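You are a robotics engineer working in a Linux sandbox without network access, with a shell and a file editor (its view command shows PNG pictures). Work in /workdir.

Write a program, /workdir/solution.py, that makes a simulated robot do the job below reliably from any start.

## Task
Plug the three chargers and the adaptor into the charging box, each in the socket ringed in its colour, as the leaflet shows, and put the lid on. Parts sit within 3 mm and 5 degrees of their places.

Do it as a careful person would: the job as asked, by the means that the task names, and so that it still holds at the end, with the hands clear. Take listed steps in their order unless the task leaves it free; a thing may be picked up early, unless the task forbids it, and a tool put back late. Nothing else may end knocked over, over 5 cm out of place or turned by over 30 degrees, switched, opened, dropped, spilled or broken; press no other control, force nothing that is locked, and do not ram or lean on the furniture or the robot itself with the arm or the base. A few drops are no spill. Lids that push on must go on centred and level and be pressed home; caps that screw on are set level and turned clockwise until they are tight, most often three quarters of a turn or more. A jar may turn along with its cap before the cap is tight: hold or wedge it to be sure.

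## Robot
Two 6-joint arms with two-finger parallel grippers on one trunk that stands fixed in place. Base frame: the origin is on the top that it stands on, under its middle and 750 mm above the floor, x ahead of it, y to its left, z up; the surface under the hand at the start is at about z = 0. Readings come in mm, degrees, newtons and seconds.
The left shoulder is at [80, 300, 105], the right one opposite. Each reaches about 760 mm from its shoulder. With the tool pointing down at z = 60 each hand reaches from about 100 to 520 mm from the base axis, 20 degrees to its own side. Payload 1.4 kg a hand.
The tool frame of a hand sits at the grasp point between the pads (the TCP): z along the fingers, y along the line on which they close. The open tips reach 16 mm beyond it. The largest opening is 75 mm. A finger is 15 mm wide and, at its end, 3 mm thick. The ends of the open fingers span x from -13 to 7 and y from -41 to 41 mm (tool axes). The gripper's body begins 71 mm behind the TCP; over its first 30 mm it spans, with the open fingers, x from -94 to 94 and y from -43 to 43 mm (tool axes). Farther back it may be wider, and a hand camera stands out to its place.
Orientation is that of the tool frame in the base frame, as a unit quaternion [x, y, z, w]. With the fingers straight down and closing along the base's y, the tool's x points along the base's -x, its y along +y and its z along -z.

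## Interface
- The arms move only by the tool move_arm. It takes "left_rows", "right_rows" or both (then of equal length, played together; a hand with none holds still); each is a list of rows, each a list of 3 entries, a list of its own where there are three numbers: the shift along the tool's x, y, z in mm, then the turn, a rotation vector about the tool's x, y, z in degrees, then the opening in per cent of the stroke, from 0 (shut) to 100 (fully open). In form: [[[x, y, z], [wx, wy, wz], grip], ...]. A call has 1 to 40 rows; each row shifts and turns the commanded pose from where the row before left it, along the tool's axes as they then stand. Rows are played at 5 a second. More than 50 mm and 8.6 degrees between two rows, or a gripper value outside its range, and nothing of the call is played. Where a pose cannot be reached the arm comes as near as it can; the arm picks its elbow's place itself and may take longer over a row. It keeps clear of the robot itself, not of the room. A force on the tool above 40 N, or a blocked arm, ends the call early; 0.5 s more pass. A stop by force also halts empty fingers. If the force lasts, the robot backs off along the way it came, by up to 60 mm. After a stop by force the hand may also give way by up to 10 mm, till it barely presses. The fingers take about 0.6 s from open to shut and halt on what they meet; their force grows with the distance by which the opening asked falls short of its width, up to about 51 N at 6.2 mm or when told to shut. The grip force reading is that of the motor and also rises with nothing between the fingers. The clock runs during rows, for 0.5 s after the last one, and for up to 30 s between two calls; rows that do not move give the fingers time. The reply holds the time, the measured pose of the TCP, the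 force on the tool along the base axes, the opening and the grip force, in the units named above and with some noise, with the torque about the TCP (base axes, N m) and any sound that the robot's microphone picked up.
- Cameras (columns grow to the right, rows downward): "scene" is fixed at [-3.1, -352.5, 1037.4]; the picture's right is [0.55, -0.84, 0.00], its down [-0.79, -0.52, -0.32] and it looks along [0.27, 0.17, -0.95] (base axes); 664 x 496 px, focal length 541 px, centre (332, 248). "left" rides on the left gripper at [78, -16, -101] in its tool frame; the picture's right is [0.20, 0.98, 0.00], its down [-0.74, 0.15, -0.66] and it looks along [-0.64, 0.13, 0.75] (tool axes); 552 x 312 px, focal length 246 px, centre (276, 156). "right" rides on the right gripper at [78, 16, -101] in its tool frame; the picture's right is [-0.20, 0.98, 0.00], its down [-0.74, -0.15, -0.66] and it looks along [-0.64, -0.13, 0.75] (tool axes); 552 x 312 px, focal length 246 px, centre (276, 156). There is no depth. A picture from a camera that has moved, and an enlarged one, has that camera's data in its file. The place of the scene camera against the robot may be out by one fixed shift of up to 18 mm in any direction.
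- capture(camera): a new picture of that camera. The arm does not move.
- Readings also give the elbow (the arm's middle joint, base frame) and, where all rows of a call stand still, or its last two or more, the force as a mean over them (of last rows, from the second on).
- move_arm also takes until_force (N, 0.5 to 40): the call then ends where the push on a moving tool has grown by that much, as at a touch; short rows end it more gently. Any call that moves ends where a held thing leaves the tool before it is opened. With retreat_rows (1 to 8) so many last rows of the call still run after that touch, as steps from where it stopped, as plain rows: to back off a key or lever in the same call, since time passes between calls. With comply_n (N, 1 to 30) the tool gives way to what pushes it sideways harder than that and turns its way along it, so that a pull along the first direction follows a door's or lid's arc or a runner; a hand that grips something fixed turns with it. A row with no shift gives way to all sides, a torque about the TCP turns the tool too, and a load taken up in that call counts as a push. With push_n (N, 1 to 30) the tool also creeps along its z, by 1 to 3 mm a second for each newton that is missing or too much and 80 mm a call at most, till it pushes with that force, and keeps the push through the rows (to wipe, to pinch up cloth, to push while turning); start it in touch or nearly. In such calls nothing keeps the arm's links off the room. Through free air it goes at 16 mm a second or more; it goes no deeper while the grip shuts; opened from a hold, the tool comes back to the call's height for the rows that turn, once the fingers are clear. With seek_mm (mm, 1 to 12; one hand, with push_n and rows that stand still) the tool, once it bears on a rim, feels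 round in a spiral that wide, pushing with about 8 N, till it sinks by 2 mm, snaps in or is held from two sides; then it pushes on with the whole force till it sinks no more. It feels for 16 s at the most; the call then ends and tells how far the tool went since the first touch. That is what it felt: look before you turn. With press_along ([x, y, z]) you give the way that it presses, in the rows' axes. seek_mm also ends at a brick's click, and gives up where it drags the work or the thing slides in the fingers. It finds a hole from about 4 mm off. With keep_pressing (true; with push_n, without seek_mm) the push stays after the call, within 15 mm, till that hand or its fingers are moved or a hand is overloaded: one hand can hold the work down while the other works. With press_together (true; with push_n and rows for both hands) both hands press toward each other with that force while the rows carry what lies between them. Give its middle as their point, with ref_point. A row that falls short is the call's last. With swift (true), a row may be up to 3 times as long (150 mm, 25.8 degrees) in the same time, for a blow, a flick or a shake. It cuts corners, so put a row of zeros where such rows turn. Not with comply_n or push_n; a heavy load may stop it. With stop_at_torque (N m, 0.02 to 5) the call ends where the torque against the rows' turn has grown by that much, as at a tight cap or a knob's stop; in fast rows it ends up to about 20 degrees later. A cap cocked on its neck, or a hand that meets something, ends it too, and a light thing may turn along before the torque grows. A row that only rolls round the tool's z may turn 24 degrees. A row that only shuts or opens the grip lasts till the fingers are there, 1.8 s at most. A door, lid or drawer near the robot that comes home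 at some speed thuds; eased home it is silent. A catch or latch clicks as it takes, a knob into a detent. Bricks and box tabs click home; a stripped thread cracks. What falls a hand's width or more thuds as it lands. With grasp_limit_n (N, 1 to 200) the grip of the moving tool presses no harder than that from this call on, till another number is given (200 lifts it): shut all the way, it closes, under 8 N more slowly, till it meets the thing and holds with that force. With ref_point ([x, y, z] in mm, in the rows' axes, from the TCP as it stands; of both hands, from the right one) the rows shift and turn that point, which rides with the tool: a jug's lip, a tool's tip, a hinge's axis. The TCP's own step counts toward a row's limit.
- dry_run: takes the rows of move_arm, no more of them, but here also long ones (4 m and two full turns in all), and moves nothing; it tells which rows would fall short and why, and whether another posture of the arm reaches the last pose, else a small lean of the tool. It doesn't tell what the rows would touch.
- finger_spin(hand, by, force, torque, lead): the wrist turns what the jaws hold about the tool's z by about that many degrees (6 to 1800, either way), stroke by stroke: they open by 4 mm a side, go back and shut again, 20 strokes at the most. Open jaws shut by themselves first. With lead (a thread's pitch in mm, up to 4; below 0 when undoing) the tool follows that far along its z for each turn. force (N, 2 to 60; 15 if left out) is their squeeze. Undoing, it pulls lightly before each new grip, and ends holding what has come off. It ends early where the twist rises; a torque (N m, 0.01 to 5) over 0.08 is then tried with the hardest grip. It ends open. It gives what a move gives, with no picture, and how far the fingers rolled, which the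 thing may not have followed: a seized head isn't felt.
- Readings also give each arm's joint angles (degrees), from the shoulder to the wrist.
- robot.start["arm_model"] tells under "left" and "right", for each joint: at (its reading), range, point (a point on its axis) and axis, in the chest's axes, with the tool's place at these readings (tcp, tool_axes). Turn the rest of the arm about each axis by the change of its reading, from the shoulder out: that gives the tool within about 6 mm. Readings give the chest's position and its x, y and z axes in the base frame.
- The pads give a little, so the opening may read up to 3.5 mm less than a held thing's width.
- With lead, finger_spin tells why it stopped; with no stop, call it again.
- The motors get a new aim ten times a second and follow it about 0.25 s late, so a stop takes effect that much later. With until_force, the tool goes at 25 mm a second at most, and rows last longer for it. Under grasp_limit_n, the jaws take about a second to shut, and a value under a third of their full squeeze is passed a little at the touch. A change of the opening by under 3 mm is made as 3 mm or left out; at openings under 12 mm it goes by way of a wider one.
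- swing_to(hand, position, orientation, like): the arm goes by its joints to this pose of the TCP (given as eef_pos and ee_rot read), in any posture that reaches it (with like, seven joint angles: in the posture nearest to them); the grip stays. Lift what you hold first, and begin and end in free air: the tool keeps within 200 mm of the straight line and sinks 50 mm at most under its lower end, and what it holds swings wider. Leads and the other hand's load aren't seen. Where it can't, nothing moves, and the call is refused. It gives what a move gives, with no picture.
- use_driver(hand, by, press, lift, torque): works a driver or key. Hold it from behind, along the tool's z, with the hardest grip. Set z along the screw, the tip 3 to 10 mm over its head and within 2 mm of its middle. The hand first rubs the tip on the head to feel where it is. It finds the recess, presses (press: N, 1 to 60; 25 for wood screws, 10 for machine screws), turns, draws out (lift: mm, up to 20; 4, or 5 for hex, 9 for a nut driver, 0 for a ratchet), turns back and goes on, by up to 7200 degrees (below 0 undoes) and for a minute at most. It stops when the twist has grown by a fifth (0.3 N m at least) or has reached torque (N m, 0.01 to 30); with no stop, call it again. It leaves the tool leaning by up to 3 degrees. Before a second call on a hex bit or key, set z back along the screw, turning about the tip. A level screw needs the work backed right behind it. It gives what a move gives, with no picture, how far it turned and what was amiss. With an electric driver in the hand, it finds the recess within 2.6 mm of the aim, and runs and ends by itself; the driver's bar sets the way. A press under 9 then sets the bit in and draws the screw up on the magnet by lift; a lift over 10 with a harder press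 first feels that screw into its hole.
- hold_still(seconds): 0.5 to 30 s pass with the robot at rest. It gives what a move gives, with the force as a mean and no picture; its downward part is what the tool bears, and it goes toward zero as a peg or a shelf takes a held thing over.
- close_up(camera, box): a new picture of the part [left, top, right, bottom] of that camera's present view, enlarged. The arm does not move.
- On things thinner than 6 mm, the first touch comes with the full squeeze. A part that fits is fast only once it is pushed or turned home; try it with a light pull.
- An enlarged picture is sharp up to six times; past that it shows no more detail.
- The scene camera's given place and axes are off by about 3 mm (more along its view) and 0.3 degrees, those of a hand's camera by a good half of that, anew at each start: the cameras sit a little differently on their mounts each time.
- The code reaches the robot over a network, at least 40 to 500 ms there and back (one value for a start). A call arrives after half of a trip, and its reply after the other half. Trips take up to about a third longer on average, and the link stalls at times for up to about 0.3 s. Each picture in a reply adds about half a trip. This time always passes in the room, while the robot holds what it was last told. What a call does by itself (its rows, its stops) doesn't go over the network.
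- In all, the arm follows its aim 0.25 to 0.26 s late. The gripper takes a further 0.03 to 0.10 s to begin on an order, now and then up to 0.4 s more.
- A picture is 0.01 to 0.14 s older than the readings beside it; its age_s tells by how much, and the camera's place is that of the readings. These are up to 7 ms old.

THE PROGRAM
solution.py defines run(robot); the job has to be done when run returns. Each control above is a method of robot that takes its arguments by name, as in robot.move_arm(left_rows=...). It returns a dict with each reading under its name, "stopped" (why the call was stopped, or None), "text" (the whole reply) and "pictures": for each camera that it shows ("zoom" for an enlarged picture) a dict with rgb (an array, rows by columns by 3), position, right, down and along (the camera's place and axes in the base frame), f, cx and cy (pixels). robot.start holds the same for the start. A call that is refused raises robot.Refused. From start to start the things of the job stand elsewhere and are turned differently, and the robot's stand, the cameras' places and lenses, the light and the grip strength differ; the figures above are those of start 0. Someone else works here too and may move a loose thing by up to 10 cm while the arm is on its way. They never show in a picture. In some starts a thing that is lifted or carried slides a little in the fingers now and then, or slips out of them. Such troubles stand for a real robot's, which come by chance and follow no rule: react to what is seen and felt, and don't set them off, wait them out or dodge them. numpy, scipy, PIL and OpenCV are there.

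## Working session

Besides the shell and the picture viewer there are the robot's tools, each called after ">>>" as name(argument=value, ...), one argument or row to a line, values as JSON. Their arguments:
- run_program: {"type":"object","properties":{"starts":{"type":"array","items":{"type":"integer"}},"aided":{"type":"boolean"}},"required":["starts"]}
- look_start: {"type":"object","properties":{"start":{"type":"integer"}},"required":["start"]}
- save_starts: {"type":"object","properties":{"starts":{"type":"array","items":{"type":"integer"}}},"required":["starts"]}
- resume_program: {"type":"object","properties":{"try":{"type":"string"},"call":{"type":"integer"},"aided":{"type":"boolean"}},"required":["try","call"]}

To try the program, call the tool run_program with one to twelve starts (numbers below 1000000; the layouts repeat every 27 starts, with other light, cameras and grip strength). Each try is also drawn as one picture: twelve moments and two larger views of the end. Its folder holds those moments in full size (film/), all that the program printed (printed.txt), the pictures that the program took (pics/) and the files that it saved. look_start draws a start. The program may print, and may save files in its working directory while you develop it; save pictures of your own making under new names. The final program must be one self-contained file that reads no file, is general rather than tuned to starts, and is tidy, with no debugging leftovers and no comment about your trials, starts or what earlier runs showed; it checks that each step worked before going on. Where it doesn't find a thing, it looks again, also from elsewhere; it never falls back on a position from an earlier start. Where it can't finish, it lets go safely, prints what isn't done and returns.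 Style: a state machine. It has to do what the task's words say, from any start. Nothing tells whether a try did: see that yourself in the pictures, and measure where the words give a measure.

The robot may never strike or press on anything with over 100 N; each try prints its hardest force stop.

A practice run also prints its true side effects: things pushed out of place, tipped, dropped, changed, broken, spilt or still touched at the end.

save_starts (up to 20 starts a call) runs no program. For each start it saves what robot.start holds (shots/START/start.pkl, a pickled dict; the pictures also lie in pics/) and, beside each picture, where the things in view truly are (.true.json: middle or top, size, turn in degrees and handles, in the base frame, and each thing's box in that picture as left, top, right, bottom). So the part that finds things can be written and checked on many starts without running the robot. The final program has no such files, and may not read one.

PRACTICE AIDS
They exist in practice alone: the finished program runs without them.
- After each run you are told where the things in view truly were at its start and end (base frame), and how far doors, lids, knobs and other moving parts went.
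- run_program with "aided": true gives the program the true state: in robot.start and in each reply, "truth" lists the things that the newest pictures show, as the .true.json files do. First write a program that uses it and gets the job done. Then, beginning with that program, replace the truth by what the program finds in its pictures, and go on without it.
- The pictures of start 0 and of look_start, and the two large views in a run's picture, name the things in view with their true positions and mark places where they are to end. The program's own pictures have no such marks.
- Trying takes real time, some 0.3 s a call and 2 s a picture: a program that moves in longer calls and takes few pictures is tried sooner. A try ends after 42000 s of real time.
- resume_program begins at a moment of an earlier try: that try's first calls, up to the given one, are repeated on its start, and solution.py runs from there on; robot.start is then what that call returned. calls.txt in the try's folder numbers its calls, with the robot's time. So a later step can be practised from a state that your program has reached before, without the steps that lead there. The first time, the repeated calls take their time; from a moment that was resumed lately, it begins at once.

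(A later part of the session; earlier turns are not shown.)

```bash
cd /workdir && cat src/50_vision.py
```

```text
# ---------------------------------------------------------------- pictures

# Colours against the table's wood, in logarithms: the range of brightness,
# then the middle and the width of red-green and of yellow-blue.
PAINTS = {
    "wood": ((-0.9, 0.7), (0.0, 0.06), (0.02, 0.11)),
    "blue": ((-1.1, 0.4), (-0.45, 0.15), (-0.95, 0.28)),
    "black": ((-3.0, -0.55), (-0.11, 0.08), (-0.36, 0.15)),
    "pink": ((-0.5, 0.7), (0.23, 0.10), (-0.28, 0.13)),
    "grey": ((-0.9, -0.1), (-0.14, 0.05), (-0.42, 0.11)),
    "brown": ((-1.3, 0.0), (0.21, 0.09), (0.15, 0.22)),
    "pale": ((-0.2, 0.7), (-0.06, 0.05), (-0.19, 0.08)),
    "white": ((0.3, 1.2), (-0.11, 0.05), (-0.35, 0.09)),
    "plain": ((-0.5, 0.9), (-0.10, 0.06), (-0.35, 0.11)),
}
BINS = 8  # directions of edges


def tones(rgb):
    red, green, blue = np.moveaxis(np.log(rgb + np.float32(8)), -1, 0)
    return np.stack([(red + green + blue) / 3, red - green, (red + green) / 2 - blue], -1)


def wood_tone(rgb):
    """The table's colour in a camera's picture."""
    light, red, yellow = (all_tones := tones(rgb[::3, ::3].reshape(-1, 3))).T
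    wooden = (yellow > 0.25) & (yellow < 0.9) & (red > 0) & (red < 0.3) & (light > 4.2)
    return np.median(all_tones[wooden], 0) if wooden.mean() > 0.03 else np.array([4.95, 0.12, 0.38])


def contrast(change):
    """The size of a change of colour, in which hue counts for more than shade."""
    red, green, blue = np.moveaxis(change, -1, 0)
    return np.sqrt(((red + green + blue) / 3) ** 2 + 4 * (red - green) ** 2 + ((red + green) - 2 * blue) ** 2 / 2)


class View:
    """A picture and its camera's pose; fingers and balls are parts of the robot that may be in it."""

    def __init__(self, picture, camera, wood, fingers=(), balls=()):
        self.rgb = cv2.GaussianBlur(picture["rgb"].astype(np.float32), (0, 0), 0.7)
        self.f, self.centre = picture["f"], np.array([picture["cx"], picture["cy"]]) - 0.5
        self.size = np.array(self.rgb.shape[1::-1])
        self.pose, self.eye, self.fingers, self.maps = camera, camera[:3, 3], fingers, {}
        self.clear = np.ones(self.rgb.shape[:2], np.float32)
        for piece in fingers:
            cv2.fillConvexPoly(self.clear, cv2.convexHull(self.project(piece).round().astype(np.int32)), 0.0)
        for *centre, radius in balls:
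            if (depth := self.depth(centre)) > 2 * radius:
                cv2.circle(self.clear, self.project(centre).astype(int).tolist(), int(self.f * radius / depth), 0.0, -1)
        light, red, yellow = (tones(self.rgb[::4, ::4]) - wood).reshape(-1, 3).T
        wooden = (np.abs(red) < 0.06) & (np.abs(yellow) < 0.09)
        exposure = np.median(light[wooden]).clip(-0.35, 0.35) if wooden.mean() > 0.15 else 0
        self.wood = (wood + (exposure, 0, 0)).astype(np.float32)

    def depth(self, points):
        return (points - self.eye) @ self.pose[:3, 2]

    def project(self, points):
        local = (points - self.eye) @ self.pose[:3, :3]
        return self.centre + self.f * local[..., :2] / np.maximum(local[..., 2:], 1.0)

    def inside(self, pixels, border=2):
        return ((pixels >= border) & (pixels <= self.size - 1 - border)).all(-1)

    def sample(self, image, pixels):
        """The image's values at a two-dimensional array of pixels; 0 outside."""
        return cv2.remap(image, pixels.astype(np.float32), None, cv2.INTER_LINEAR)

    def shows(self, points):
        """Which of a two-dimensional array of points lie in the picture, clear of the robot."""
        return (self.sample(self.clear, self.project(points)) > 0.9) & (self.depth(points) > 20)

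    def likeness(self, paint):
        """How like a paint each pixel is, from 0 to 1."""
        if paint not in self.maps:
            light, red, yellow = np.moveaxis(tones(self.rgb) - self.wood, -1, 0)
            (darkest, lightest), reds, yellows = PAINTS[paint]
            misfit = (((light - light.clip(darkest, lightest)) / 0.15) ** 2
                      + ((red - reds[0]) / reds[1]) ** 2 + ((yellow - yellows[0]) / yellows[1]) ** 2)
            self.maps[paint] = 1 / (1 + (misfit / 4) ** 2)
        return self.maps[paint]

    def edge_map(self, spread):
        """For each direction, how strong an edge lies within about `spread` pixels, from 0 to 1."""
        if spread == 0 and 0 not in self.maps:
            light = cv2.GaussianBlur(self.rgb.mean(2), (0, 0), 3) + 40
            dx, dy = (cv2.Sobel(self.rgb, -1, *order, scale=1 / 4) for order in ((1, 0), (0, 1)))
            across = np.array([cv2.GaussianBlur(contrast(dx * math.cos(a) + dy * math.sin(a)) / light, (0, 0), 0.7)
                               for a in np.arange(BINS) * math.pi / BINS])
            strength = np.maximum(across - np.roll(across, BINS // 2, 0), 0) ** 2
            self.maps[0] = strength / (strength + max(0.05, 2 * np.median(across)) ** 2)
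        elif spread not in self.maps:
            disc = cv2.getStructuringElement(cv2.MORPH_ELLIPSE, (spread // 2 * 2 + 1,) * 2)
            self.maps[spread] = np.array([cv2.GaussianBlur(cv2.dilate(layer, disc), (0, 0), spread / 1.5)
                                          for layer in self.edge_map(0)])
        return self.maps[spread]


class Doubt:
    """How a pose may be off: by shifts (mm) along and turns (degrees) about a frame's axes."""

    def __init__(self, frame, shifts, turns):
        self.parts = [(frame, np.r_[np.broadcast_to(shifts, 3), np.radians(np.broadcast_to(turns, 3))])]

    def also(self, frame, shifts, turns):
        self.parts += Doubt(frame, shifts, turns).parts
        return self

    def count(self):
        return 6 * len(self.parts)

    def poses(self, start, scores):
        """The poses that lie off the start by these rows of standard scores."""
        for k, (frame, sizes) in enumerate(self.parts):
            steps = scores[:, 6 * k:6 * k + 6] * sizes
            moves = np.tile(np.eye(4), (len(steps), 1, 1))
            moves[:, :3, :3], moves[:, :3, 3] = Rotation.from_rotvec(steps[:, 3:]).as_matrix(), steps[:, :3]
            start = frame @ moves @ inverse(frame) @ start
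        return start


class Sketch:
    """The edges and painted patches of a thing that a view should show, in the thing's frame."""

    def __init__(self, view, thing, where, others, held=False):
        self.view, self.held = view, held
        eye = carry(inverse(where), view.eye)
        edges = [np.c_[rows, np.tile((0, part), (len(rows), 1))]
                 for part, rows in enumerate(block.edges(eye, thing.spacing) for block in thing.blocks)]
        patches = [(block.paint, block.patches(eye, 3 * thing.spacing)) for block in thing.blocks if block.paint]
        for middle, inner, outer, paint in thing.marks:
            angles = np.linspace(0, 2 * math.pi, 36 if inner else 12, endpoint=False)
            rays = np.c_[np.cos(angles), np.sin(angles), np.zeros(len(angles))]
            edges += [np.c_[middle + radius * rays, np.cross(rays, (0, 0, 1)), rays, np.tile((1.5, sign, -1), (len(rays), 1))]
                      for radius, sign in ((inner, -1), (outer, 1)) if radius]
            patches += [(paint, middle + (inner + outer) / 2 * rays[::3])] * bool(paint)
        edges = np.vstack(edges)
        self.whole = edges[:, 9].sum()

        def shown(points):
            placed = carry(where, points)
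            hidden = np.zeros(len(points), bool)
            for block in thing.blocks:
                hidden |= block.hides(eye, points, 0.1 + 0.42 * block.radius)
            for block in others:
                hidden |= block.hides(view.eye, placed, 0.1)
            for piece in view.fingers if held else ():
                hidden |= covered(ConvexHull(piece).equations, view.eye, placed, 2.2)
            return ~hidden

        edges = edges[shown(edges[:, :3])]
        self.points, self.directions, self.outward = edges[:, :3], edges[:, 3:6], edges[:, 6:9]
        self.weights, self.signs, self.parts = edges[:, 9:].T  # a sign tells the lighter side
        outline = (self.parts == 0) & (self.weights == 1) & (isinstance(thing, Plug) and not held)
        self.halo = (thing.name, self.points[outline] + 4 * self.outward[outline])
        self.patches = [(paint, points[shown(points)]) for paint, points in patches if len(points)]
        self.place(where)

    def place(self, where):
        """Find the edges' pixels and outward normals in the picture."""
        self.pixels = self.view.project(carry(where, self.points))
        along, out = (self.view.project(carry(where, self.points + step / 10)) - self.pixels
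                      for step in (self.directions, self.outward))
        self.normals = unit(along[:, ::-1] * (-1, 1))
        self.normals *= np.where((self.normals * out).sum(1, keepdims=True) < 0, -1, 1)
        self.scales = self.view.f / np.maximum(self.view.depth(carry(where, self.points)), 1.0)  # pixels a mm

    def look_up(self, points, poses):
        """Rows and columns of the points under each pose, and which of them can be seen."""
        pixels = self.view.project(carry(poses, points))
        columns, rows = np.moveaxis(pixels.round().clip(0, self.view.size - 1).astype(int), -1, 0)
        return rows, columns, self.view.inside(pixels) * (1.0 if self.held else self.view.clear[rows, columns])

    def strength(self, poses, spread, pick):
        """For each pose: the weight of the picked edges that are in sight, and their mean strength."""
        bins = np.round(np.arctan2(*self.normals[pick].T[::-1]) * BINS / math.pi).astype(int) % BINS
        rows, columns, seen = self.look_up(self.points[pick], poses)
        seen = seen * self.weights[pick]
        return seen.sum(1), (self.view.edge_map(spread)[bins, rows, columns] * seen).sum(1) / (seen.sum(1) + 1e-6)

    def likeness(self, poses, patches):
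        """For each pose: how like their paints the patches in sight are."""
        likes, counts = np.zeros((2, len(poses)))
        for paint, points in patches:
            if len(points):
                rows, columns, seen = self.look_up(points[::1 + len(points) // 40], poses)
                likes += (self.view.likeness(paint)[rows, columns] * seen).sum(1) / (seen.sum(1) + 1)
                counts += seen.sum(1) / (seen.sum(1) + 1)
        return likes / (counts + 1e-6)

    def merit(self, poses, spread, every=1):
        """How well each pose explains the picture: near 0.8 at best, near 0 by chance."""
        weight, strength = self.strength(poses, spread, slice(None, None, every))
        colour = 0.5 * (self.likeness(poses, self.patches) - 0.5) - 0.5 * self.likeness(poses, [self.halo])
        return (every * weight / self.whole) ** 0.35 * (strength - 0.3 + colour)

    def slopes(self, doubt, start, scores):
        """How the edges' pixels move with the doubt's scores: (edges, 2, scores)."""
        poses = doubt.poses(start, np.vstack([scores, scores + 1e-3 * np.eye(len(scores))]))
        pixels = self.view.project(carry(poses, self.points))
        return np.moveaxis(pixels[1:] - pixels[0], 0, -1) / 1e-3

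    def search(self, reach):
        """How far along its normal each edge truly lies, in pixels, and how clear it is."""
        view = self.view
        steps = np.arange(-reach - 1, reach + 1.01, 0.25)
        lines = self.pixels[:, None] + steps[:, None] * self.normals[:, None]
        beside = (self.normals[:, ::-1] * (-1, 1) * np.where(self.signs == 0, 1.3, 0.5)[:, None])[:, None]
        colours = sum(view.sample(view.rgb, lines + k * beside) for k in (-1, 0, 1)) / 3
        lightest = colours.min(2)
        change = np.where(self.signs[:, None] == 0, contrast(colours[:, 6:] - colours[:, :-6]),
                          self.signs[:, None] * (lightest[:, 6:] - lightest[:, :-6]))
        change = change / (colours.mean((1, 2))[:, None] + 40)
        before, middle, after, steps = change[:, :-2], change[:, 1:-1], change[:, 2:], steps[4:-4]
        peaks = np.maximum(middle, 0) * (middle >= before) * (middle > after)
        best = (np.sqrt(peaks) * np.exp(-0.5 * (steps / reach) ** 2)).argmax(1)
        before, middle, after, peaks = (a[np.arange(len(best)), best] for a in (before, middle, after, peaks))
        found = steps[best] + 0.125 * ((before - after) / (before + after - 2 * middle - 1e-9)).clip(-1, 1)
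        usable = view.inside(lines[:, [0, -1]]).all(1)
        if not self.held:
            usable &= view.sample(view.clear, lines[:, ::4]).min(1) > 0.5
        return found, usable * peaks ** 2 / (peaks ** 2 + 0.06 ** 2)


class Fit:
    """A thing's pose that best explains a view, starting from a guess with its doubt."""

    def __init__(self, view, thing, start, doubt, others=(), held=False):
        self.view, self.thing, self.start, self.doubt = view, thing, start, doubt
        self.others, self.held = others, held
        self.scores, self.pose = np.zeros(doubt.count()), start
        self.sketch = self.sketched()
        self.merit = -1.0

    def sketched(self):
        return Sketch(self.view, self.thing, self.pose, self.others, self.held)

    def adopt(self, scores):
        self.scores, self.pose = scores, self.doubt.poses(self.start, scores[None])[0]

    def scatter(self, tries):
        """Search the whole doubt at random, then ever nearer to the best tries."""
        sketch, count = self.sketch, self.doubt.count()
        shown = self.view.inside(sketch.pixels, -20)
        if shown.sum() < 8:
            return self
        slopes = sketch.slopes(self.doubt, self.start, self.scores)[shown].reshape(-1, count)
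        stiffness = slopes.T @ slopes / len(slopes)
        spread = 2 ** round(np.clip(math.log2(math.sqrt(np.trace(stiffness)) / 3 + 1e-3), 1, 3))
        chance = np.random.default_rng(0)
        scores = np.vstack([self.scores, 1.2 * chance.standard_normal((tries, count))])
        for size in (spread, spread, max(2, spread // 2), 2):
            merits = sketch.merit(self.doubt.poses(self.start, scores), size, 1 + len(sketch.points) // 150)
            merits = merits - 0.004 * (scores ** 2).sum(1)
            leaders = scores[np.argsort(-merits)[:2 + tries // 300]]
            narrow = np.linalg.cholesky(np.linalg.inv(4 * np.eye(count) + 6 * stiffness / size ** 2))
            jitter = chance.standard_normal((len(leaders), 60, count)) @ narrow.T
            scores = np.vstack([leaders, (leaders[:, None] + jitter).reshape(-1, count)])
        self.adopt(leaders[0])
        self.merit = merits.max()
        return self

    def polish(self):
        """Draw the model's edges onto the picture's by robust least squares."""
        for round_, reach in enumerate((4, 3, 3, 2, 2, 1.5, 1.5)):
            if round_ in (0, 3):
                self.sketch = self.sketched()
            sketch = self.sketch
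            if len(sketch.points) < 8:
                return self
            sketch.place(self.pose)
            found, clear = sketch.search(reach)
            slopes = np.einsum("ni,nik->nk", sketch.normals, sketch.slopes(self.doubt, self.start, self.scores))
            noise = np.hypot(0.6, 0.4 * sketch.scales)
            step = np.zeros(len(self.scores))
            for _ in range(4):
                misses = found - slopes @ step
                weights = sketch.weights * clear / (1 + (misses / (0.5 * reach)) ** 2) ** 2 / noise ** 2
                step = np.linalg.solve(slopes.T @ (slopes * weights[:, None]) + np.eye(len(step)),
                                       slopes.T @ (weights * found) - self.scores)
            self.adopt(self.scores + step)
        sketch.place(self.pose)
        self.merit = sketch.merit(self.pose[None], 0)[0] - 0.002 * self.scores @ self.scores
        return self

    def pins(self):
        """How many edge points of a plug's pins are in sight, and their strength."""
        return [value[0] for value in self.sketch.strength(self.pose[None], 0, self.sketch.parts > 0)]
```

```bash
cd /workdir && cat src/55_eyes.py
```

```text
# ---------------------------------------------------------------- finding things

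CELL = 4.0
GRID = np.stack(np.meshgrid(np.arange(-140, 760, CELL), np.arange(-1000, 900, CELL), [0.0], indexing="ij"), -1)[:, :, 0]


def in_sight(view, height):
    """Which cells of the table a view shows well, at a height over it."""
    points = GRID + (0, 0, height)
    return view.shows(points) & (unit(view.eye - points)[..., 2] > 0.36)


def from_above(view, paint, height):
    """A paint's likeness over the table's cells, as though all lay at one height."""
    return view.sample(view.likeness(paint), view.project(GRID + (0, 0, height)))


class TableMap:
    """Where bare wood has been seen, and where it ends at the leaflet and the wall."""

    LEAFLET_SLOPE = 0.42  # mm that it leans back for each mm of height

    def __init__(self):
        self.bare, self.plain = np.zeros((2,) + GRID.shape[:2], bool)
        self.far, self.side = np.full(GRID.shape[1], GRID[-1, 0, 0]), GRID[0, 0, 1]

    def note(self, view, solids):
        """Add what a view shows; returns the cells that it shows bare."""
        seen = in_sight(view, 0)
        for block in solids:
            seen[seen] &= ~block.hides(view.eye, GRID[seen], -8.0)
        bare = ndimage.binary_opening(seen & (from_above(view, "wood", 0) > 0.5), iterations=2)
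        islands, _ = ndimage.label(bare)
        bare &= np.bincount(islands.ravel())[islands] * CELL ** 2 > 6000
        self.bare |= bare
        self.plain |= seen & (from_above(view, "plain", 0) > 0.5)
        ahead = GRID[:, 0, 0] > 330
        far = self.first_wall(self.plain[ahead], self.bare[ahead], GRID[ahead, 0, 0])
        self.far = ndimage.minimum_filter1d(ndimage.median_filter(far, 25), 13)
        beside = GRID[0, :, 1] < BASES["right"][1] - 120
        along = (GRID[:, 0, 0] > 0) & (GRID[:, 0, 0] < 400)
        plain, bare_ = (cells[along][:, beside].T[::-1] for cells in (self.plain, self.bare))
        self.side = np.percentile(self.first_wall(plain, bare_, GRID[0, beside, 1][::-1]), 70)
        return bare

    @staticmethod
    def first_wall(plain, bare, places):
        """For each column, the first place from which on it is white or grey instead of wood."""
        coming = [ndimage.uniform_filter1d(cells.astype(float), 25, 0, origin=-12) for cells in (plain, bare)]
        wall = plain & ~bare & (coming[0] > 0.25) & (coming[1] < 0.08)
        return np.where(wall.any(0), places[wall.argmax(0)], places[-1])

    def room(self, points):
        far = np.interp(points[..., 1], GRID[0, :, 1], self.far)
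        return np.minimum(0.92 * (far + self.LEAFLET_SLOPE * points[..., 2] - points[..., 0]),
                          points[..., 1] - self.side)

    def bare_spots(self, radius):
        bare = ndimage.distance_transform_edt(ndimage.binary_closing(self.bare, iterations=2)) * CELL > radius
        return GRID[::5, ::5][bare[::5, ::5], :2]


def likely_spots(view, thing, free, count):
    """Poses from above (x, y, yaw) at which the view's colours best match the thing's."""
    small = isinstance(thing, Plug)
    rest = thing.resting("back", 0, 0, 0) if small else np.eye(4)
    parts = [(block.paint, block.corners().min(0), block.corners().max(0), 1.0)
             for block in thing.solids(rest) if block.paint]
    parts += [(paint, np.subtract(middle, outer), np.add(middle, (outer, outer, 0)), 1.5)
              for middle, _, outer, paint in thing.marks if paint in ("blue", "pink")]
    reach = int(max(np.abs([low[:2], high[:2]]).max() for _, low, high, _ in parts) / CELL) + 9
    cells = np.moveaxis(np.mgrid[-reach:reach + 1, -reach:reach + 1], 0, -1) * CELL
    yaws = range(0, 180, 45) if small else range(0, 360 if thing.marks else 180, 5)
    matches = np.zeros((len(yaws),) + GRID.shape[:2], np.float32)
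    for paint, low, high, weight in parts:
        height = high[2] * (0.7 if small else 1)
        layer = np.where(in_sight(view, height), from_above(view, paint, height), np.float32(0.05))
        for match, yaw in zip(matches, yaws):
            local = cells @ turn("z", yaw)[:2, :2]
            beyond = np.maximum(low[:2] - local, local - high[:2]).max(-1)
            inner, rim = beyond <= 0, np.abs(beyond - (25 if small else 10)) < 6
            match += weight * cv2.filter2D(layer, -1, inner / inner.sum() - rim / rim.sum())
    best = np.where(free, matches.max(0), 0)
    if small:
        wooden = in_sight(view, 0) * np.maximum(from_above(view, "wood", 0), from_above(view, "brown", 0))
        best *= np.minimum(0.3 + 1.5 * cv2.filter2D(wooden, -1, rim / rim.sum()), 1)
    peaks = np.argwhere((best == ndimage.maximum_filter(best, 11)) & (best > 0.12))
    peaks = sorted(map(tuple, peaks), key=lambda cell: -best[cell])[:count]
    return [(*GRID[cell][:2], yaws[matches[(slice(None),) + cell].argmax()]) for cell in peaks]


class Eyes:
    """The cameras: takes views, and finds the world's things in them."""

    SURE, PLAUSIBLE = 0.55, 0.38  # merits of a fit

    def __init__(self, link, world):
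        self.link, self.world = link, world
        pictures = link.robot.start["pictures"]
        self.lenses = {name: (p["f"], (p["cx"], p["cy"]), np.array(p["rgb"].shape[1::-1])) for name, p in pictures.items()}
        self.woods = {name: wood_tone(picture["rgb"]) for name, picture in pictures.items()}
        scene = pictures["scene"]
        axes = Rotation.from_matrix(np.c_[scene["right"], scene["down"], scene["along"]])
        self.scene_pose = pose(axes.as_matrix(), scene["position"])

    def camera_pose(self, camera):
        arm = self.world.arms.get(camera)
        return arm.tool() @ arm.mount() if arm else self.scene_pose

    def view(self, camera, around=None, sharpest=3.0):
        """A new view, enlarged round some points to `sharpest` pixels a mm at the most."""
        where, (f, centre, size), box = self.camera_pose(camera), self.lenses[camera], None
        if around is not None:
            local = carry(inverse(where), around)
            pixels = (f * local[:, :2] / np.maximum(local[:, 2:], 20) + centre).clip(0, size)
            part = max((np.ptp(pixels, axis=0) / size).max(), f / abs(local[:, 2].mean()) / sharpest, 0.18)
            if part < 0.85:
                corner = ((pixels.min(0) + pixels.max(0) - part * size) / 2).clip(0, size - part * size)
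                box = np.r_[corner, corner + part * size].round().astype(int).tolist()
        fingers, balls = [], []
        for arm in self.world.arms.values():
            centres, radii = arm.balls(arm.joints(), arm.width())
            balls += [(*BASES[arm.side][:2], z, 45) for z in (30, 90)]
            if arm.side == camera:
                fingers = [carry(arm.tool(), piece) for piece in finger_outlines(arm.width())]
            else:
                balls += np.c_[centres[0], radii + 6][radii > 4].tolist()
        return View(self.link.picture(camera, box), where, self.woods[camera], fingers, balls)

    def doubt(self, camera, frame, shifts, turns):
        """Doubt about a thing in a frame of its own, with that about the camera's pose."""
        doubt = Doubt(frame, shifts, turns)
        if camera not in self.world.arms:
            return doubt.also(frame, (3, 3, 7), 0.4)
        arm = self.world.arms[camera]
        looseness = (10.0, 6.0, 3.5, 2.5, 1.8, 1.4, 1.0)[min(len(arm.sightings), 6)]
        return doubt.also(arm.tool(), 1.3 * looseness, 0.35 * looseness)

    def others(self, thing):
        """The blocks that may hide a thing."""
        blocks = [block for other in self.world.things([thing]) for block in other.solids()]
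        for arm in self.world.arms.values():
            if arm.held not in (None, thing):
                blocks += arm.held.solids(arm.tool() @ arm.in_hand)
        return blocks

    @staticmethod
    def grounded(fit):
        """A fit's pose with the camera's part of the doubt taken out along the line of sight."""
        resting = fit.doubt.poses(fit.start, np.r_[fit.scores[:6], np.zeros(6)][None])[0]
        seen, eye = fit.pose[:3, 3] + (0, 0, 20), fit.view.eye
        resting[:2, 3] = (eye + (seen - eye) * (resting[2, 3] + 20 - eye[2]) / (seen[2] - eye[2]))[:2]
        return resting

    def fit(self, camera, view, thing, start, shifts, turns):
        """An unrefined fit, doubtful about level axes through the thing's middle."""
        middle = carry(start, thing.middle) if isinstance(thing, Plug) else start[:3, 3]
        frame = standing(*middle[:2], heading(start), middle[2])
        return Fit(view, thing, start, self.doubt(camera, frame, shifts, turns), self.others(thing))

    def plug_guesses(self, view, plug, point, faces):
        """Resting poses of a plug whose middle lies on the ray through a point."""
        ray, holder, box = point - view.eye, self.world.holder, self.world.box

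        def on_ray(height):
            return view.eye + ray * (height - view.eye[2]) / ray[2]

        floors = [0.0]
        if box.pose is not None and (np.abs(carry(inverse(box.pose), on_ray(50))[:2]) < (50, 125)).all():
            floors.append(STRIP_TOP)
        guesses = []
        for face, floor in itertools.product(faces, floors):
            spot = on_ray(carry(plug.resting(face, 0, 0, 0, floor), plug.middle)[2])
            guesses += [plug.resting(face, *spot[:2], yaw, floor) for yaw in range(0, 360, 15)]
        if holder.pose is not None:
            x, y, _ = carry(inverse(holder.pose), on_ray(RAIL_TOP + plug.middle[2]))
            if abs(y) < 25 and abs(x) < 150:
                guesses += [holder.pose @ plug.resting("bottom", x, 0, yaw, RAIL_TOP)
                            for yaw in ((0,) if plug.symmetric else (0, 180))]
        return guesses

    def identify(self, camera, plug, point, odd_poses=False):
        """The best fit of a plug near a point, whichever way it lies."""
        view = self.view(camera, Block(point - 48, point + 48).corners(), 2.4)
        rounds = [("back",) if plug.symmetric else ("back", "front")] + [("left", "right", "top")] * odd_poses
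        best = None
        for faces in rounds:
            fits = [self.fit(camera, view, plug, guess, (5, 5, 0.3), (0.5, 0.5, 6)).scatter(150)
                    for guess in self.plug_guesses(view, plug, point, faces)]
            fits = sorted(fits, key=lambda fit: -fit.merit)[:8]
            fits = [self.fit(camera, view, plug, fit.pose, (2, 2, 0.3), (0.5, 0.5, 3)).polish() for fit in fits]
            for fit in sorted(fits, key=lambda fit: -fit.merit)[:3]:
                leaning = self.fit(camera, view, plug, fit.pose, 3, (7, 7, 4)).scatter(900).polish()
                leaning.merit -= 0.05
                fits.append(leaning)
            best = max(fits + [best] * bool(best), key=lambda fit: fit.merit)
            if best.merit > self.SURE:
                break
        return best

    def locate(self, camera, thing, guess, shifts, turns):
        """The fit of a big thing near a guess."""
        around = np.vstack([block.corners() for block in thing.solids(guess)])
        view = self.view(camera, np.vstack([around + shifts * 3, around - shifts * 3]))
        return self.fit(camera, view, thing, guess, (shifts, shifts, 0.1), (0.1, 0.1, turns)).scatter(3000).polish()

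    def search(self, camera, view, thing, odd_poses=False):
        """The best fit of a thing anywhere in a view, or None."""
        best = None
        free = self.world.table.room(GRID) > 5
        taken = [other.solids()[0] for other in self.world.things([thing]) if isinstance(other, Plug)]
        for block in taken + self.world.fixtures()[:-1]:
            free &= block.distance(GRID + (0, 0, 20)) > 5
        for place in thing.not_at:
            free &= np.linalg.norm(GRID[..., :2] - place[:2], axis=-1) > 35
        for x, y, yaw in likely_spots(view, thing, free, 5 if isinstance(thing, Plug) else 3):
            if isinstance(thing, Plug):
                fit = self.identify(camera, thing, np.array([x, y, 0.7 * thing.size[1]]), odd_poses)
            else:
                fit = self.locate(camera, thing, standing(x, y, yaw), 9, 2.5)
            if fit.merit > (best.merit if best else self.PLAUSIBLE):
                best = fit
            if fit.merit > self.SURE:
                break
        return best

    def track(self, camera, thing, shifts, turns, near=None):
        """The fit of a thing that should be where it was, in a view of it or of the part near a point."""
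        around = np.vstack([block.corners() for block in thing.solids()])
        if near is not None:
            around = Block(near - 70, near + 70).corners()
        view = self.view(camera, np.vstack([around + 12, around - 12]))
        return self.fit(camera, view, thing, thing.pose, shifts, turns).scatter(900).polish()

    def held(self, arm, view, shifts, turns):
        """The fit of what an arm holds; the fingers leave it free only in their own plane."""
        doubt = Doubt(arm.tool() @ shift(z=8), (shifts, 0.7, shifts), (0.8, turns, 0.8))
        return Fit(view, arm.held, arm.tool() @ arm.in_hand, doubt, self.others(arm.held), True).scatter(900).polish()
```

```bash
cd /workdir && cat src/60_planning.py
```

```text
# ---------------------------------------------------------------- free space

class World:
    """What is known of the table, and how much room an arm has over it."""

    def __init__(self, arms):
        self.arms = arms
        self.box, self.holder, self.lid = make_box(), make_holder(), make_lid()
        self.plugs = make_plugs()
        self.table = TableMap()

    def things(self, without=()):
        return [thing for thing in [self.box, self.holder, self.lid] + self.plugs
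                if thing.pose is not None and thing not in without
                and all(thing is not arm.held for arm in self.arms.values())]

    def solids(self, without=()):
        blocks = [block for thing in self.things(without) for block in thing.solids()]
        if self.box.pose is not None:
            cord = self.box.pose @ standing(55, -108, -30)
            blocks.append(Block((0, -12, 0), (300, 12, 20), frame=cord))
        return blocks + self.fixtures()

    def fixtures(self):
        """The arms' feet, and the camera's pole between them."""
        blocks, stray = [], np.zeros(3)
        for arm in self.arms.values():
            foot = shift(*arm.base()[:2, 3])
            blocks += [Block((-36, -101, 0), (36, 101, 4), frame=foot), Post(foot, 37, 70),
                       Post(foot @ shift(z=70), 50, 70)]
            stray = foot[:3, 3] - BASES[arm.side] if arm.sightings else stray
        pole = pose(None, stray)
        return blocks + [Post(pole, 51, 55), Post(pole, 35, 105), Block((-300, -24, 0), (20, 24, 900), frame=pole)]

    def socket(self, plug, box=None):
        box = self.box.pose if box is None else box
        return box @ standing(0, SOCKETS[plug.name], 90, STRIP_TOP)

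    def distance(self, points, radii, solids):
        """Room (n) that rows of balls (n, m, 3) have from the solids, the leaflet and the walls."""
        room = (self.table.room(points) - radii).min(1)
        low, high = (points - radii[:, None]).min(1), (points + radii[:, None]).max(1)
        for block in solids:
            corners = block.corners()
            near = ((low < corners.max(0) + 40) & (high > corners.min(0) - 40)).all(1)
            if near.any():
                room[near] = np.minimum(room[near], (block.distance(points[near]) - radii).min(1))
        return np.minimum(room, 40.0)

    def room(self, arm, q, opening, without=(), load=None):
        """Room from the things and height over the table at each of the joint readings q."""
        points, radii = arm.balls(q, opening)
        upper = len(LINK_BALLS[0])
        own, own_radii = points[:, -upper:], radii[-upper:]
        points, radii = points[:, :-upper], radii[:-upper]
        hand = len(radii) - len(LINK_BALLS[1]) - len(LINK_BALLS[2])
        bulky = np.flatnonzero(radii[:hand] > 15)
        apart = np.linalg.norm(points[:, bulky, None] - own[:, None], axis=-1)
        room = (apart - radii[bulky, None] - own_radii).min((1, 2))
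        if load is not None:
            points = np.concatenate([points, carry(arm.tool(np.atleast_2d(q)), load)], 1)
            radii = np.r_[radii, np.zeros(len(load))]
        for other in self.arms.values():
            if other is not arm:
                centres, sizes = other.balls(other.home, STROKE)
                for centre, size in zip(centres[0, sizes > 20], sizes[sizes > 20]):
                    apart = np.linalg.norm(points[:, radii > 15] - centre, axis=-1)
                    room = np.minimum(room, (apart - radii[radii > 15] - size - 25).min(1))
        room = np.minimum(room, self.distance(points, radii, self.solids(without)))
        return room, (points[..., 2] - radii).min(1)


def raised(arm, q, height):
    """Joint readings that lift the tool straight up, letting it lean out where it must."""
    path = [q]
    while (tool := arm.tool(path[-1]))[2, 3] < height - 1:
        outward = np.array([math.sin(path[-1][0]), -math.cos(path[-1][0]), 0])
        rise = [0, 0, min(15, height - tool[2, 3])]
        options = arm.solve(np.array([nudged(tool, np.r_[rise, lean * outward])
                                      for lean in np.radians(np.arange(0, 12, 1.5))]))
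        fine = joint_margin(options) >= min(2.5, joint_margin(path[-1]))
        if not fine.any():
            break
        path.append(options[fine.argmax()])
    return path


def in_rows(corners):
    """A path of joint readings cut into rows, with a short rest at each corner."""
    rows = []
    for a, b in zip(corners[:-1], corners[1:]):
        tools = link_frames(np.linspace(a, b, 9))[3]
        distance, angle = np.max([gap(s, t) for s, t in zip(tools[:-1], tools[1:])], 0) * 8
        count = math.ceil(max(distance / 35, angle / 7.5, 1e-6))
        rows += list(np.linspace(a, b, count + 1)[1:]) + [b] * (count > 1)
    return np.array(rows + [corners[-1]])


def route(world, arm, goal, without=(), wanted=20.0):
    """Rows to the joint readings `goal` along the lowest path with room to spare."""
    start = arm.joints()
    load = None if arm.held is None else carry(arm.in_hand, arm.held.surface())
    opening = arm.width()

    def drawn_in(q, posture):
        return np.r_[q[0], np.radians(posture), q[4:]]

    def candidates():
        yield [start, goal]
        for posture in (None, (0, 8, 62), (-15, 10, 55), (-35, 25, 50)):
            for height in (85, 115, 145, 185, 240):
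                up, down = raised(arm, start, height), raised(arm, goal, height)[::-1]
                middle = [drawn_in(q, posture) for q in (up[-1], down[0])] if posture else []
                yield up + middle + down

    best, best_spare = None, -np.inf
    for corners in candidates():
        rows = in_rows(corners)
        fine = np.vstack([start, rows])
        fine = np.vstack([np.linspace(a, b, 4)[:-1] for a, b in zip(fine[:-1], fine[1:])])
        room = np.minimum(*world.room(arm, fine, opening, without, load))
        hand = carry(arm.tool(fine), [(0, 0, 0)])[:, 0]
        need = np.minimum.reduce([np.full(len(room), wanted)] + [
            room[end] - 2 + 0.15 * np.linalg.norm(hand - hand[end], axis=1) for end in (0, -1)])
        spare = (room - need).min()
        if spare >= 0:
            return rows
        if spare > best_spare and (room >= min(3, room[0] - 1, room[-1] - 1)).all():
            best, best_spare = rows, spare
    if best is None:
        raise Setback(f"no free way for the {arm.side} arm")
    return best


def viewpoints(world, arm, targets, distances, without=()):
    """Joint readings from which the arm's camera sees the targets over its fingers, and their costs."""
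    point, mount = targets.mean(0), arm.mount()
    ray = mount[:3, :3] @ unit((0, -0.3, 1))
    tools = np.array([pose(None, point) @ turn("z", yaw) @ turn("y", 180 + tilt) @ pose(None, -mount[:3, 3] - far * ray)
                      for yaw in range(0, 360, 15) for tilt in range(-30, 41, 10) for far in distances])
    q = arm.solve(tools)
    tools, q = tools[joint_margin(q) > 3], q[joint_margin(q) > 3]
    if not len(q):
        return q, np.zeros(0)
    load = None if arm.held is None else carry(arm.in_hand, arm.held.surface())
    room = np.minimum(*world.room(arm, q, arm.width(), load=load))
    eyes = (tools @ mount)[:, :3, 3]
    slant = np.degrees(np.arccos(unit(eyes - point)[:, 2]))
    blocks = world.solids(without)
    hidden = [np.any([block.hides(eye, targets, 0.5) for block in blocks], 0).mean() for eye in eyes]
    costs = (slant / 40) ** 2 + 4 * np.array(hidden) + 15 / np.maximum(room, 1)
    safe = room > (15 if arm.sightings else 35)
    return q[safe], costs[safe]


# ---------------------------------------------------------------- grasps and regrasps

class Grasp:
    """The tool's pose in a thing's frame, with the width that the fingers close on."""

    def __init__(self, frame, width, cost=0.0):
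        self.frame, self.width, self.cost = frame, width, cost

    def opening(self, spare):
        return min(STROKE, self.width + 2 * spare)

    def squared(self, frame):
        """What becomes of a nearby tool pose when the fingers close and centre the thing."""
        closing = self.frame[:3, 1]
        along = unit(frame[:3, 2] - closing * (frame[:3, 2] @ closing))
        place = frame[:3, 3] + closing * ((self.frame[:3, 3] - frame[:3, 3]) @ closing)
        return pose(np.c_[np.cross(closing, along), closing, along], place)


def plug_grasps(plug):
    """Grasps across a plug's width or depth, from all round and to three depths."""
    grasps = []
    for axis, sign, angle in itertools.product((0, 1), (1, -1), range(-178, 180, 4)):
        closing, sideways = sign * np.eye(3)[axis], np.eye(3)[1 - axis]
        along = math.sin(math.radians(angle)) * sideways - math.cos(math.radians(angle)) * np.eye(3)[2]
        across = np.cross(closing, along)
        middle = plug.middle * (1, 1, 1) if axis == 0 else plug.middle * (0.5, 1, 1)
        inside = plug.size / 2 - 5.0 - 6.5 * np.abs(across)
        for depth, cost in ((10, 0.0), (3, 0.2), (-1, 0.6)) if abs(angle) < 32 else ((10, 0.0),):
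            tip = middle + np.clip(depth * along, -inside, inside)
            frame = pose(np.c_[across, closing, along], tip - FINGER_TIP * along)
            grasps.append(Grasp(frame, plug.size[axis], cost))
    return grasps


class Station:
    """A pose in which a plug can rest: on the table, in the holder or in its socket."""

    LIFT = {"table": 35.0, "holder": 35.0, "socket": 30.0}
    SPARE = {"table": 4.5, "holder": 4.5, "socket": 2.5}  # of each open finger

    def __init__(self, kind, where, cost=0.0):
        self.kind, self.pose, self.cost = kind, where, cost


def grasp_costs(world, arm, plug, stations, grasps):
    """How awkward each grasp is at each station; infinite where it cannot be made."""
    frames = np.array([grasp.frame for grasp in grasps])
    costs = np.full((len(stations), len(grasps)), np.inf)
    widths = np.array([grasp.width for grasp in grasps])
    for kind in {station.kind for station in stations}:
        rows = np.array([i for i, station in enumerate(stations) if station.kind == kind])
        tools = np.array([stations[i].pose for i in rows])[:, None] @ frames
        tilt = np.degrees(np.arctan2(tools[..., 2, 0], -tools[..., 2, 2]))  # > 0: camera up
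        level = np.abs(tools[..., 2, 1]) < 0.45
        low, high = (-31, 3) if kind == "socket" else (-63, 52)
        i, j = np.nonzero(level & (tilt > low) & (tilt < high))
        if not len(i):
            continue
        tools, tilt = tools[i, j], tilt[i, j]
        q = arm.solve(tools)
        margin = np.minimum(joint_margin(q), joint_margin(arm.solve(shift(z=Station.LIFT[kind]) @ tools)))
        for width in np.unique(widths):
            k = np.flatnonzero((margin > 3) & (widths[j] == width))
            if not len(k):
                continue
            opening = min(STROKE, width + 2 * Station.SPARE[kind])
            room, height = world.room(arm, q[k], opening, without=[plug])
            cost = 1 + 3 / np.maximum(room, 0.1) + 2 / margin[k] + 1 / np.maximum(height, 0.1)
            if kind == "socket":
                pins_abreast = np.abs(frames[j[k], 0, 1]) > 0.7
                cost += np.where(pins_abreast, ((tilt[k] + 14) / 14) ** 2, 1 + ((tilt[k] + 22) / 14) ** 2)
            else:
                cost += (tilt[k] / 70) ** 2
            costs[rows[i[k]], j[k]] = np.where((room > 1.0) & (height > 1.5), cost, np.inf)
    return costs + [grasp.cost for grasp in grasps] + [[station.cost] for station in stations]


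class Regrasps:
    """The cheapest chain of grasps and stations that brings a plug into its socket."""

    def __init__(self, world, plug, arms, with_table):
        self.world, self.plug, self.arms = world, plug, arms
        self.grasps = plug_grasps(plug)
        turns = (0, 180) if plug.symmetric else (0,)
        self.stations = [Station("socket", world.socket(plug) @ turn("z", a)) for a in turns]
        self.stations += self.holder_stations() + (self.table_stations() if with_table else [])
        self.costs = np.hstack([grasp_costs(world, arm, plug, self.stations, self.grasps) for arm in arms])
        self.remaining = np.array([0 if s.kind == "socket" else np.inf for s in self.stations])
        for _ in range(4):
            self.onward = (self.costs + self.remaining[:, None]).min(0)
            self.remaining = np.minimum(self.remaining, (self.costs + self.onward).min(1))

    def room_for(self, where, without):
        points = carry(where, self.plug.surface())[None]
        return self.world.distance(points, np.zeros(points.shape[1]), self.world.solids(without))[0]

    def holder_stations(self):
        holder, stations = self.world.holder, []
        if holder.pose is None:
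            return []
        for x, yaw in itertools.product(range(-105, 106, 15), (0, 180)):
            where = holder.pose @ standing(x, 0, yaw, RAIL_TOP) @ shift(-self.plug.middle[0])
            if self.room_for(where, [self.plug, holder]) > 12:
                stations.append(Station("holder", where, abs(x) / 600))
        return stations

    def table_stations(self):
        spots = self.world.table.bare_spots(40)
        flat = np.c_[spots, np.full(len(spots), 15.0)][:, None]
        spots = spots[self.world.distance(flat, np.array([45.0]), self.world.solids([self.plug])) > 12]
        detour = sum(np.linalg.norm(spots - thing.pose[:2, 3], axis=1)
                     for thing in (self.plug, self.world.holder) if thing.pose is not None)
        chosen = []
        for k in np.argsort(detour):
            if len(chosen) < 16 and all(np.linalg.norm(spots[k] - spots[c]) > 65 for c in chosen):
                chosen.append(k)
        face = self.plug.face()
        faces = ("back", "front") if face in ("top", "bottom") else (face,)
        return [Station("table", self.plug.resting(face, *spots[k], yaw), 0.5 + detour[k] / 1000)
                for k in chosen for face in faces for yaw in range(0, 360, 30)]

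    def first_grasp(self, shunned=()):
        """Cost, arm and grasp with which to take the plug from where it is."""
        here = [Station("holder" if self.plug.face() == "bottom" else "table", self.plug.pose)]
        total = self.onward + np.hstack([
            grasp_costs(self.world, arm, self.plug, here, self.grasps)[0] for arm in self.arms])
        options = list(itertools.product(self.arms, self.grasps))
        for side, frame in shunned:
            total += [2.0 * (arm.side == side and gap(grasp.frame, frame)[1] < 10) for arm, grasp in options]
        best = int(total.argmin())
        return (total[best], *options[best])

    def next_station(self, arm, grasp, shunned=()):
        """Cost and station to which the arm best takes the plug that it holds with this grasp."""
        total = grasp_costs(self.world, arm, self.plug, self.stations, [grasp])[:, 0] + self.remaining
        for where in shunned:
            total += [2.0 * (s.kind != "socket" and gap(s.pose, where)[0] < 25) for s in self.stations]
        best = int(total.argmin())
        return total[best], self.stations[best]
```

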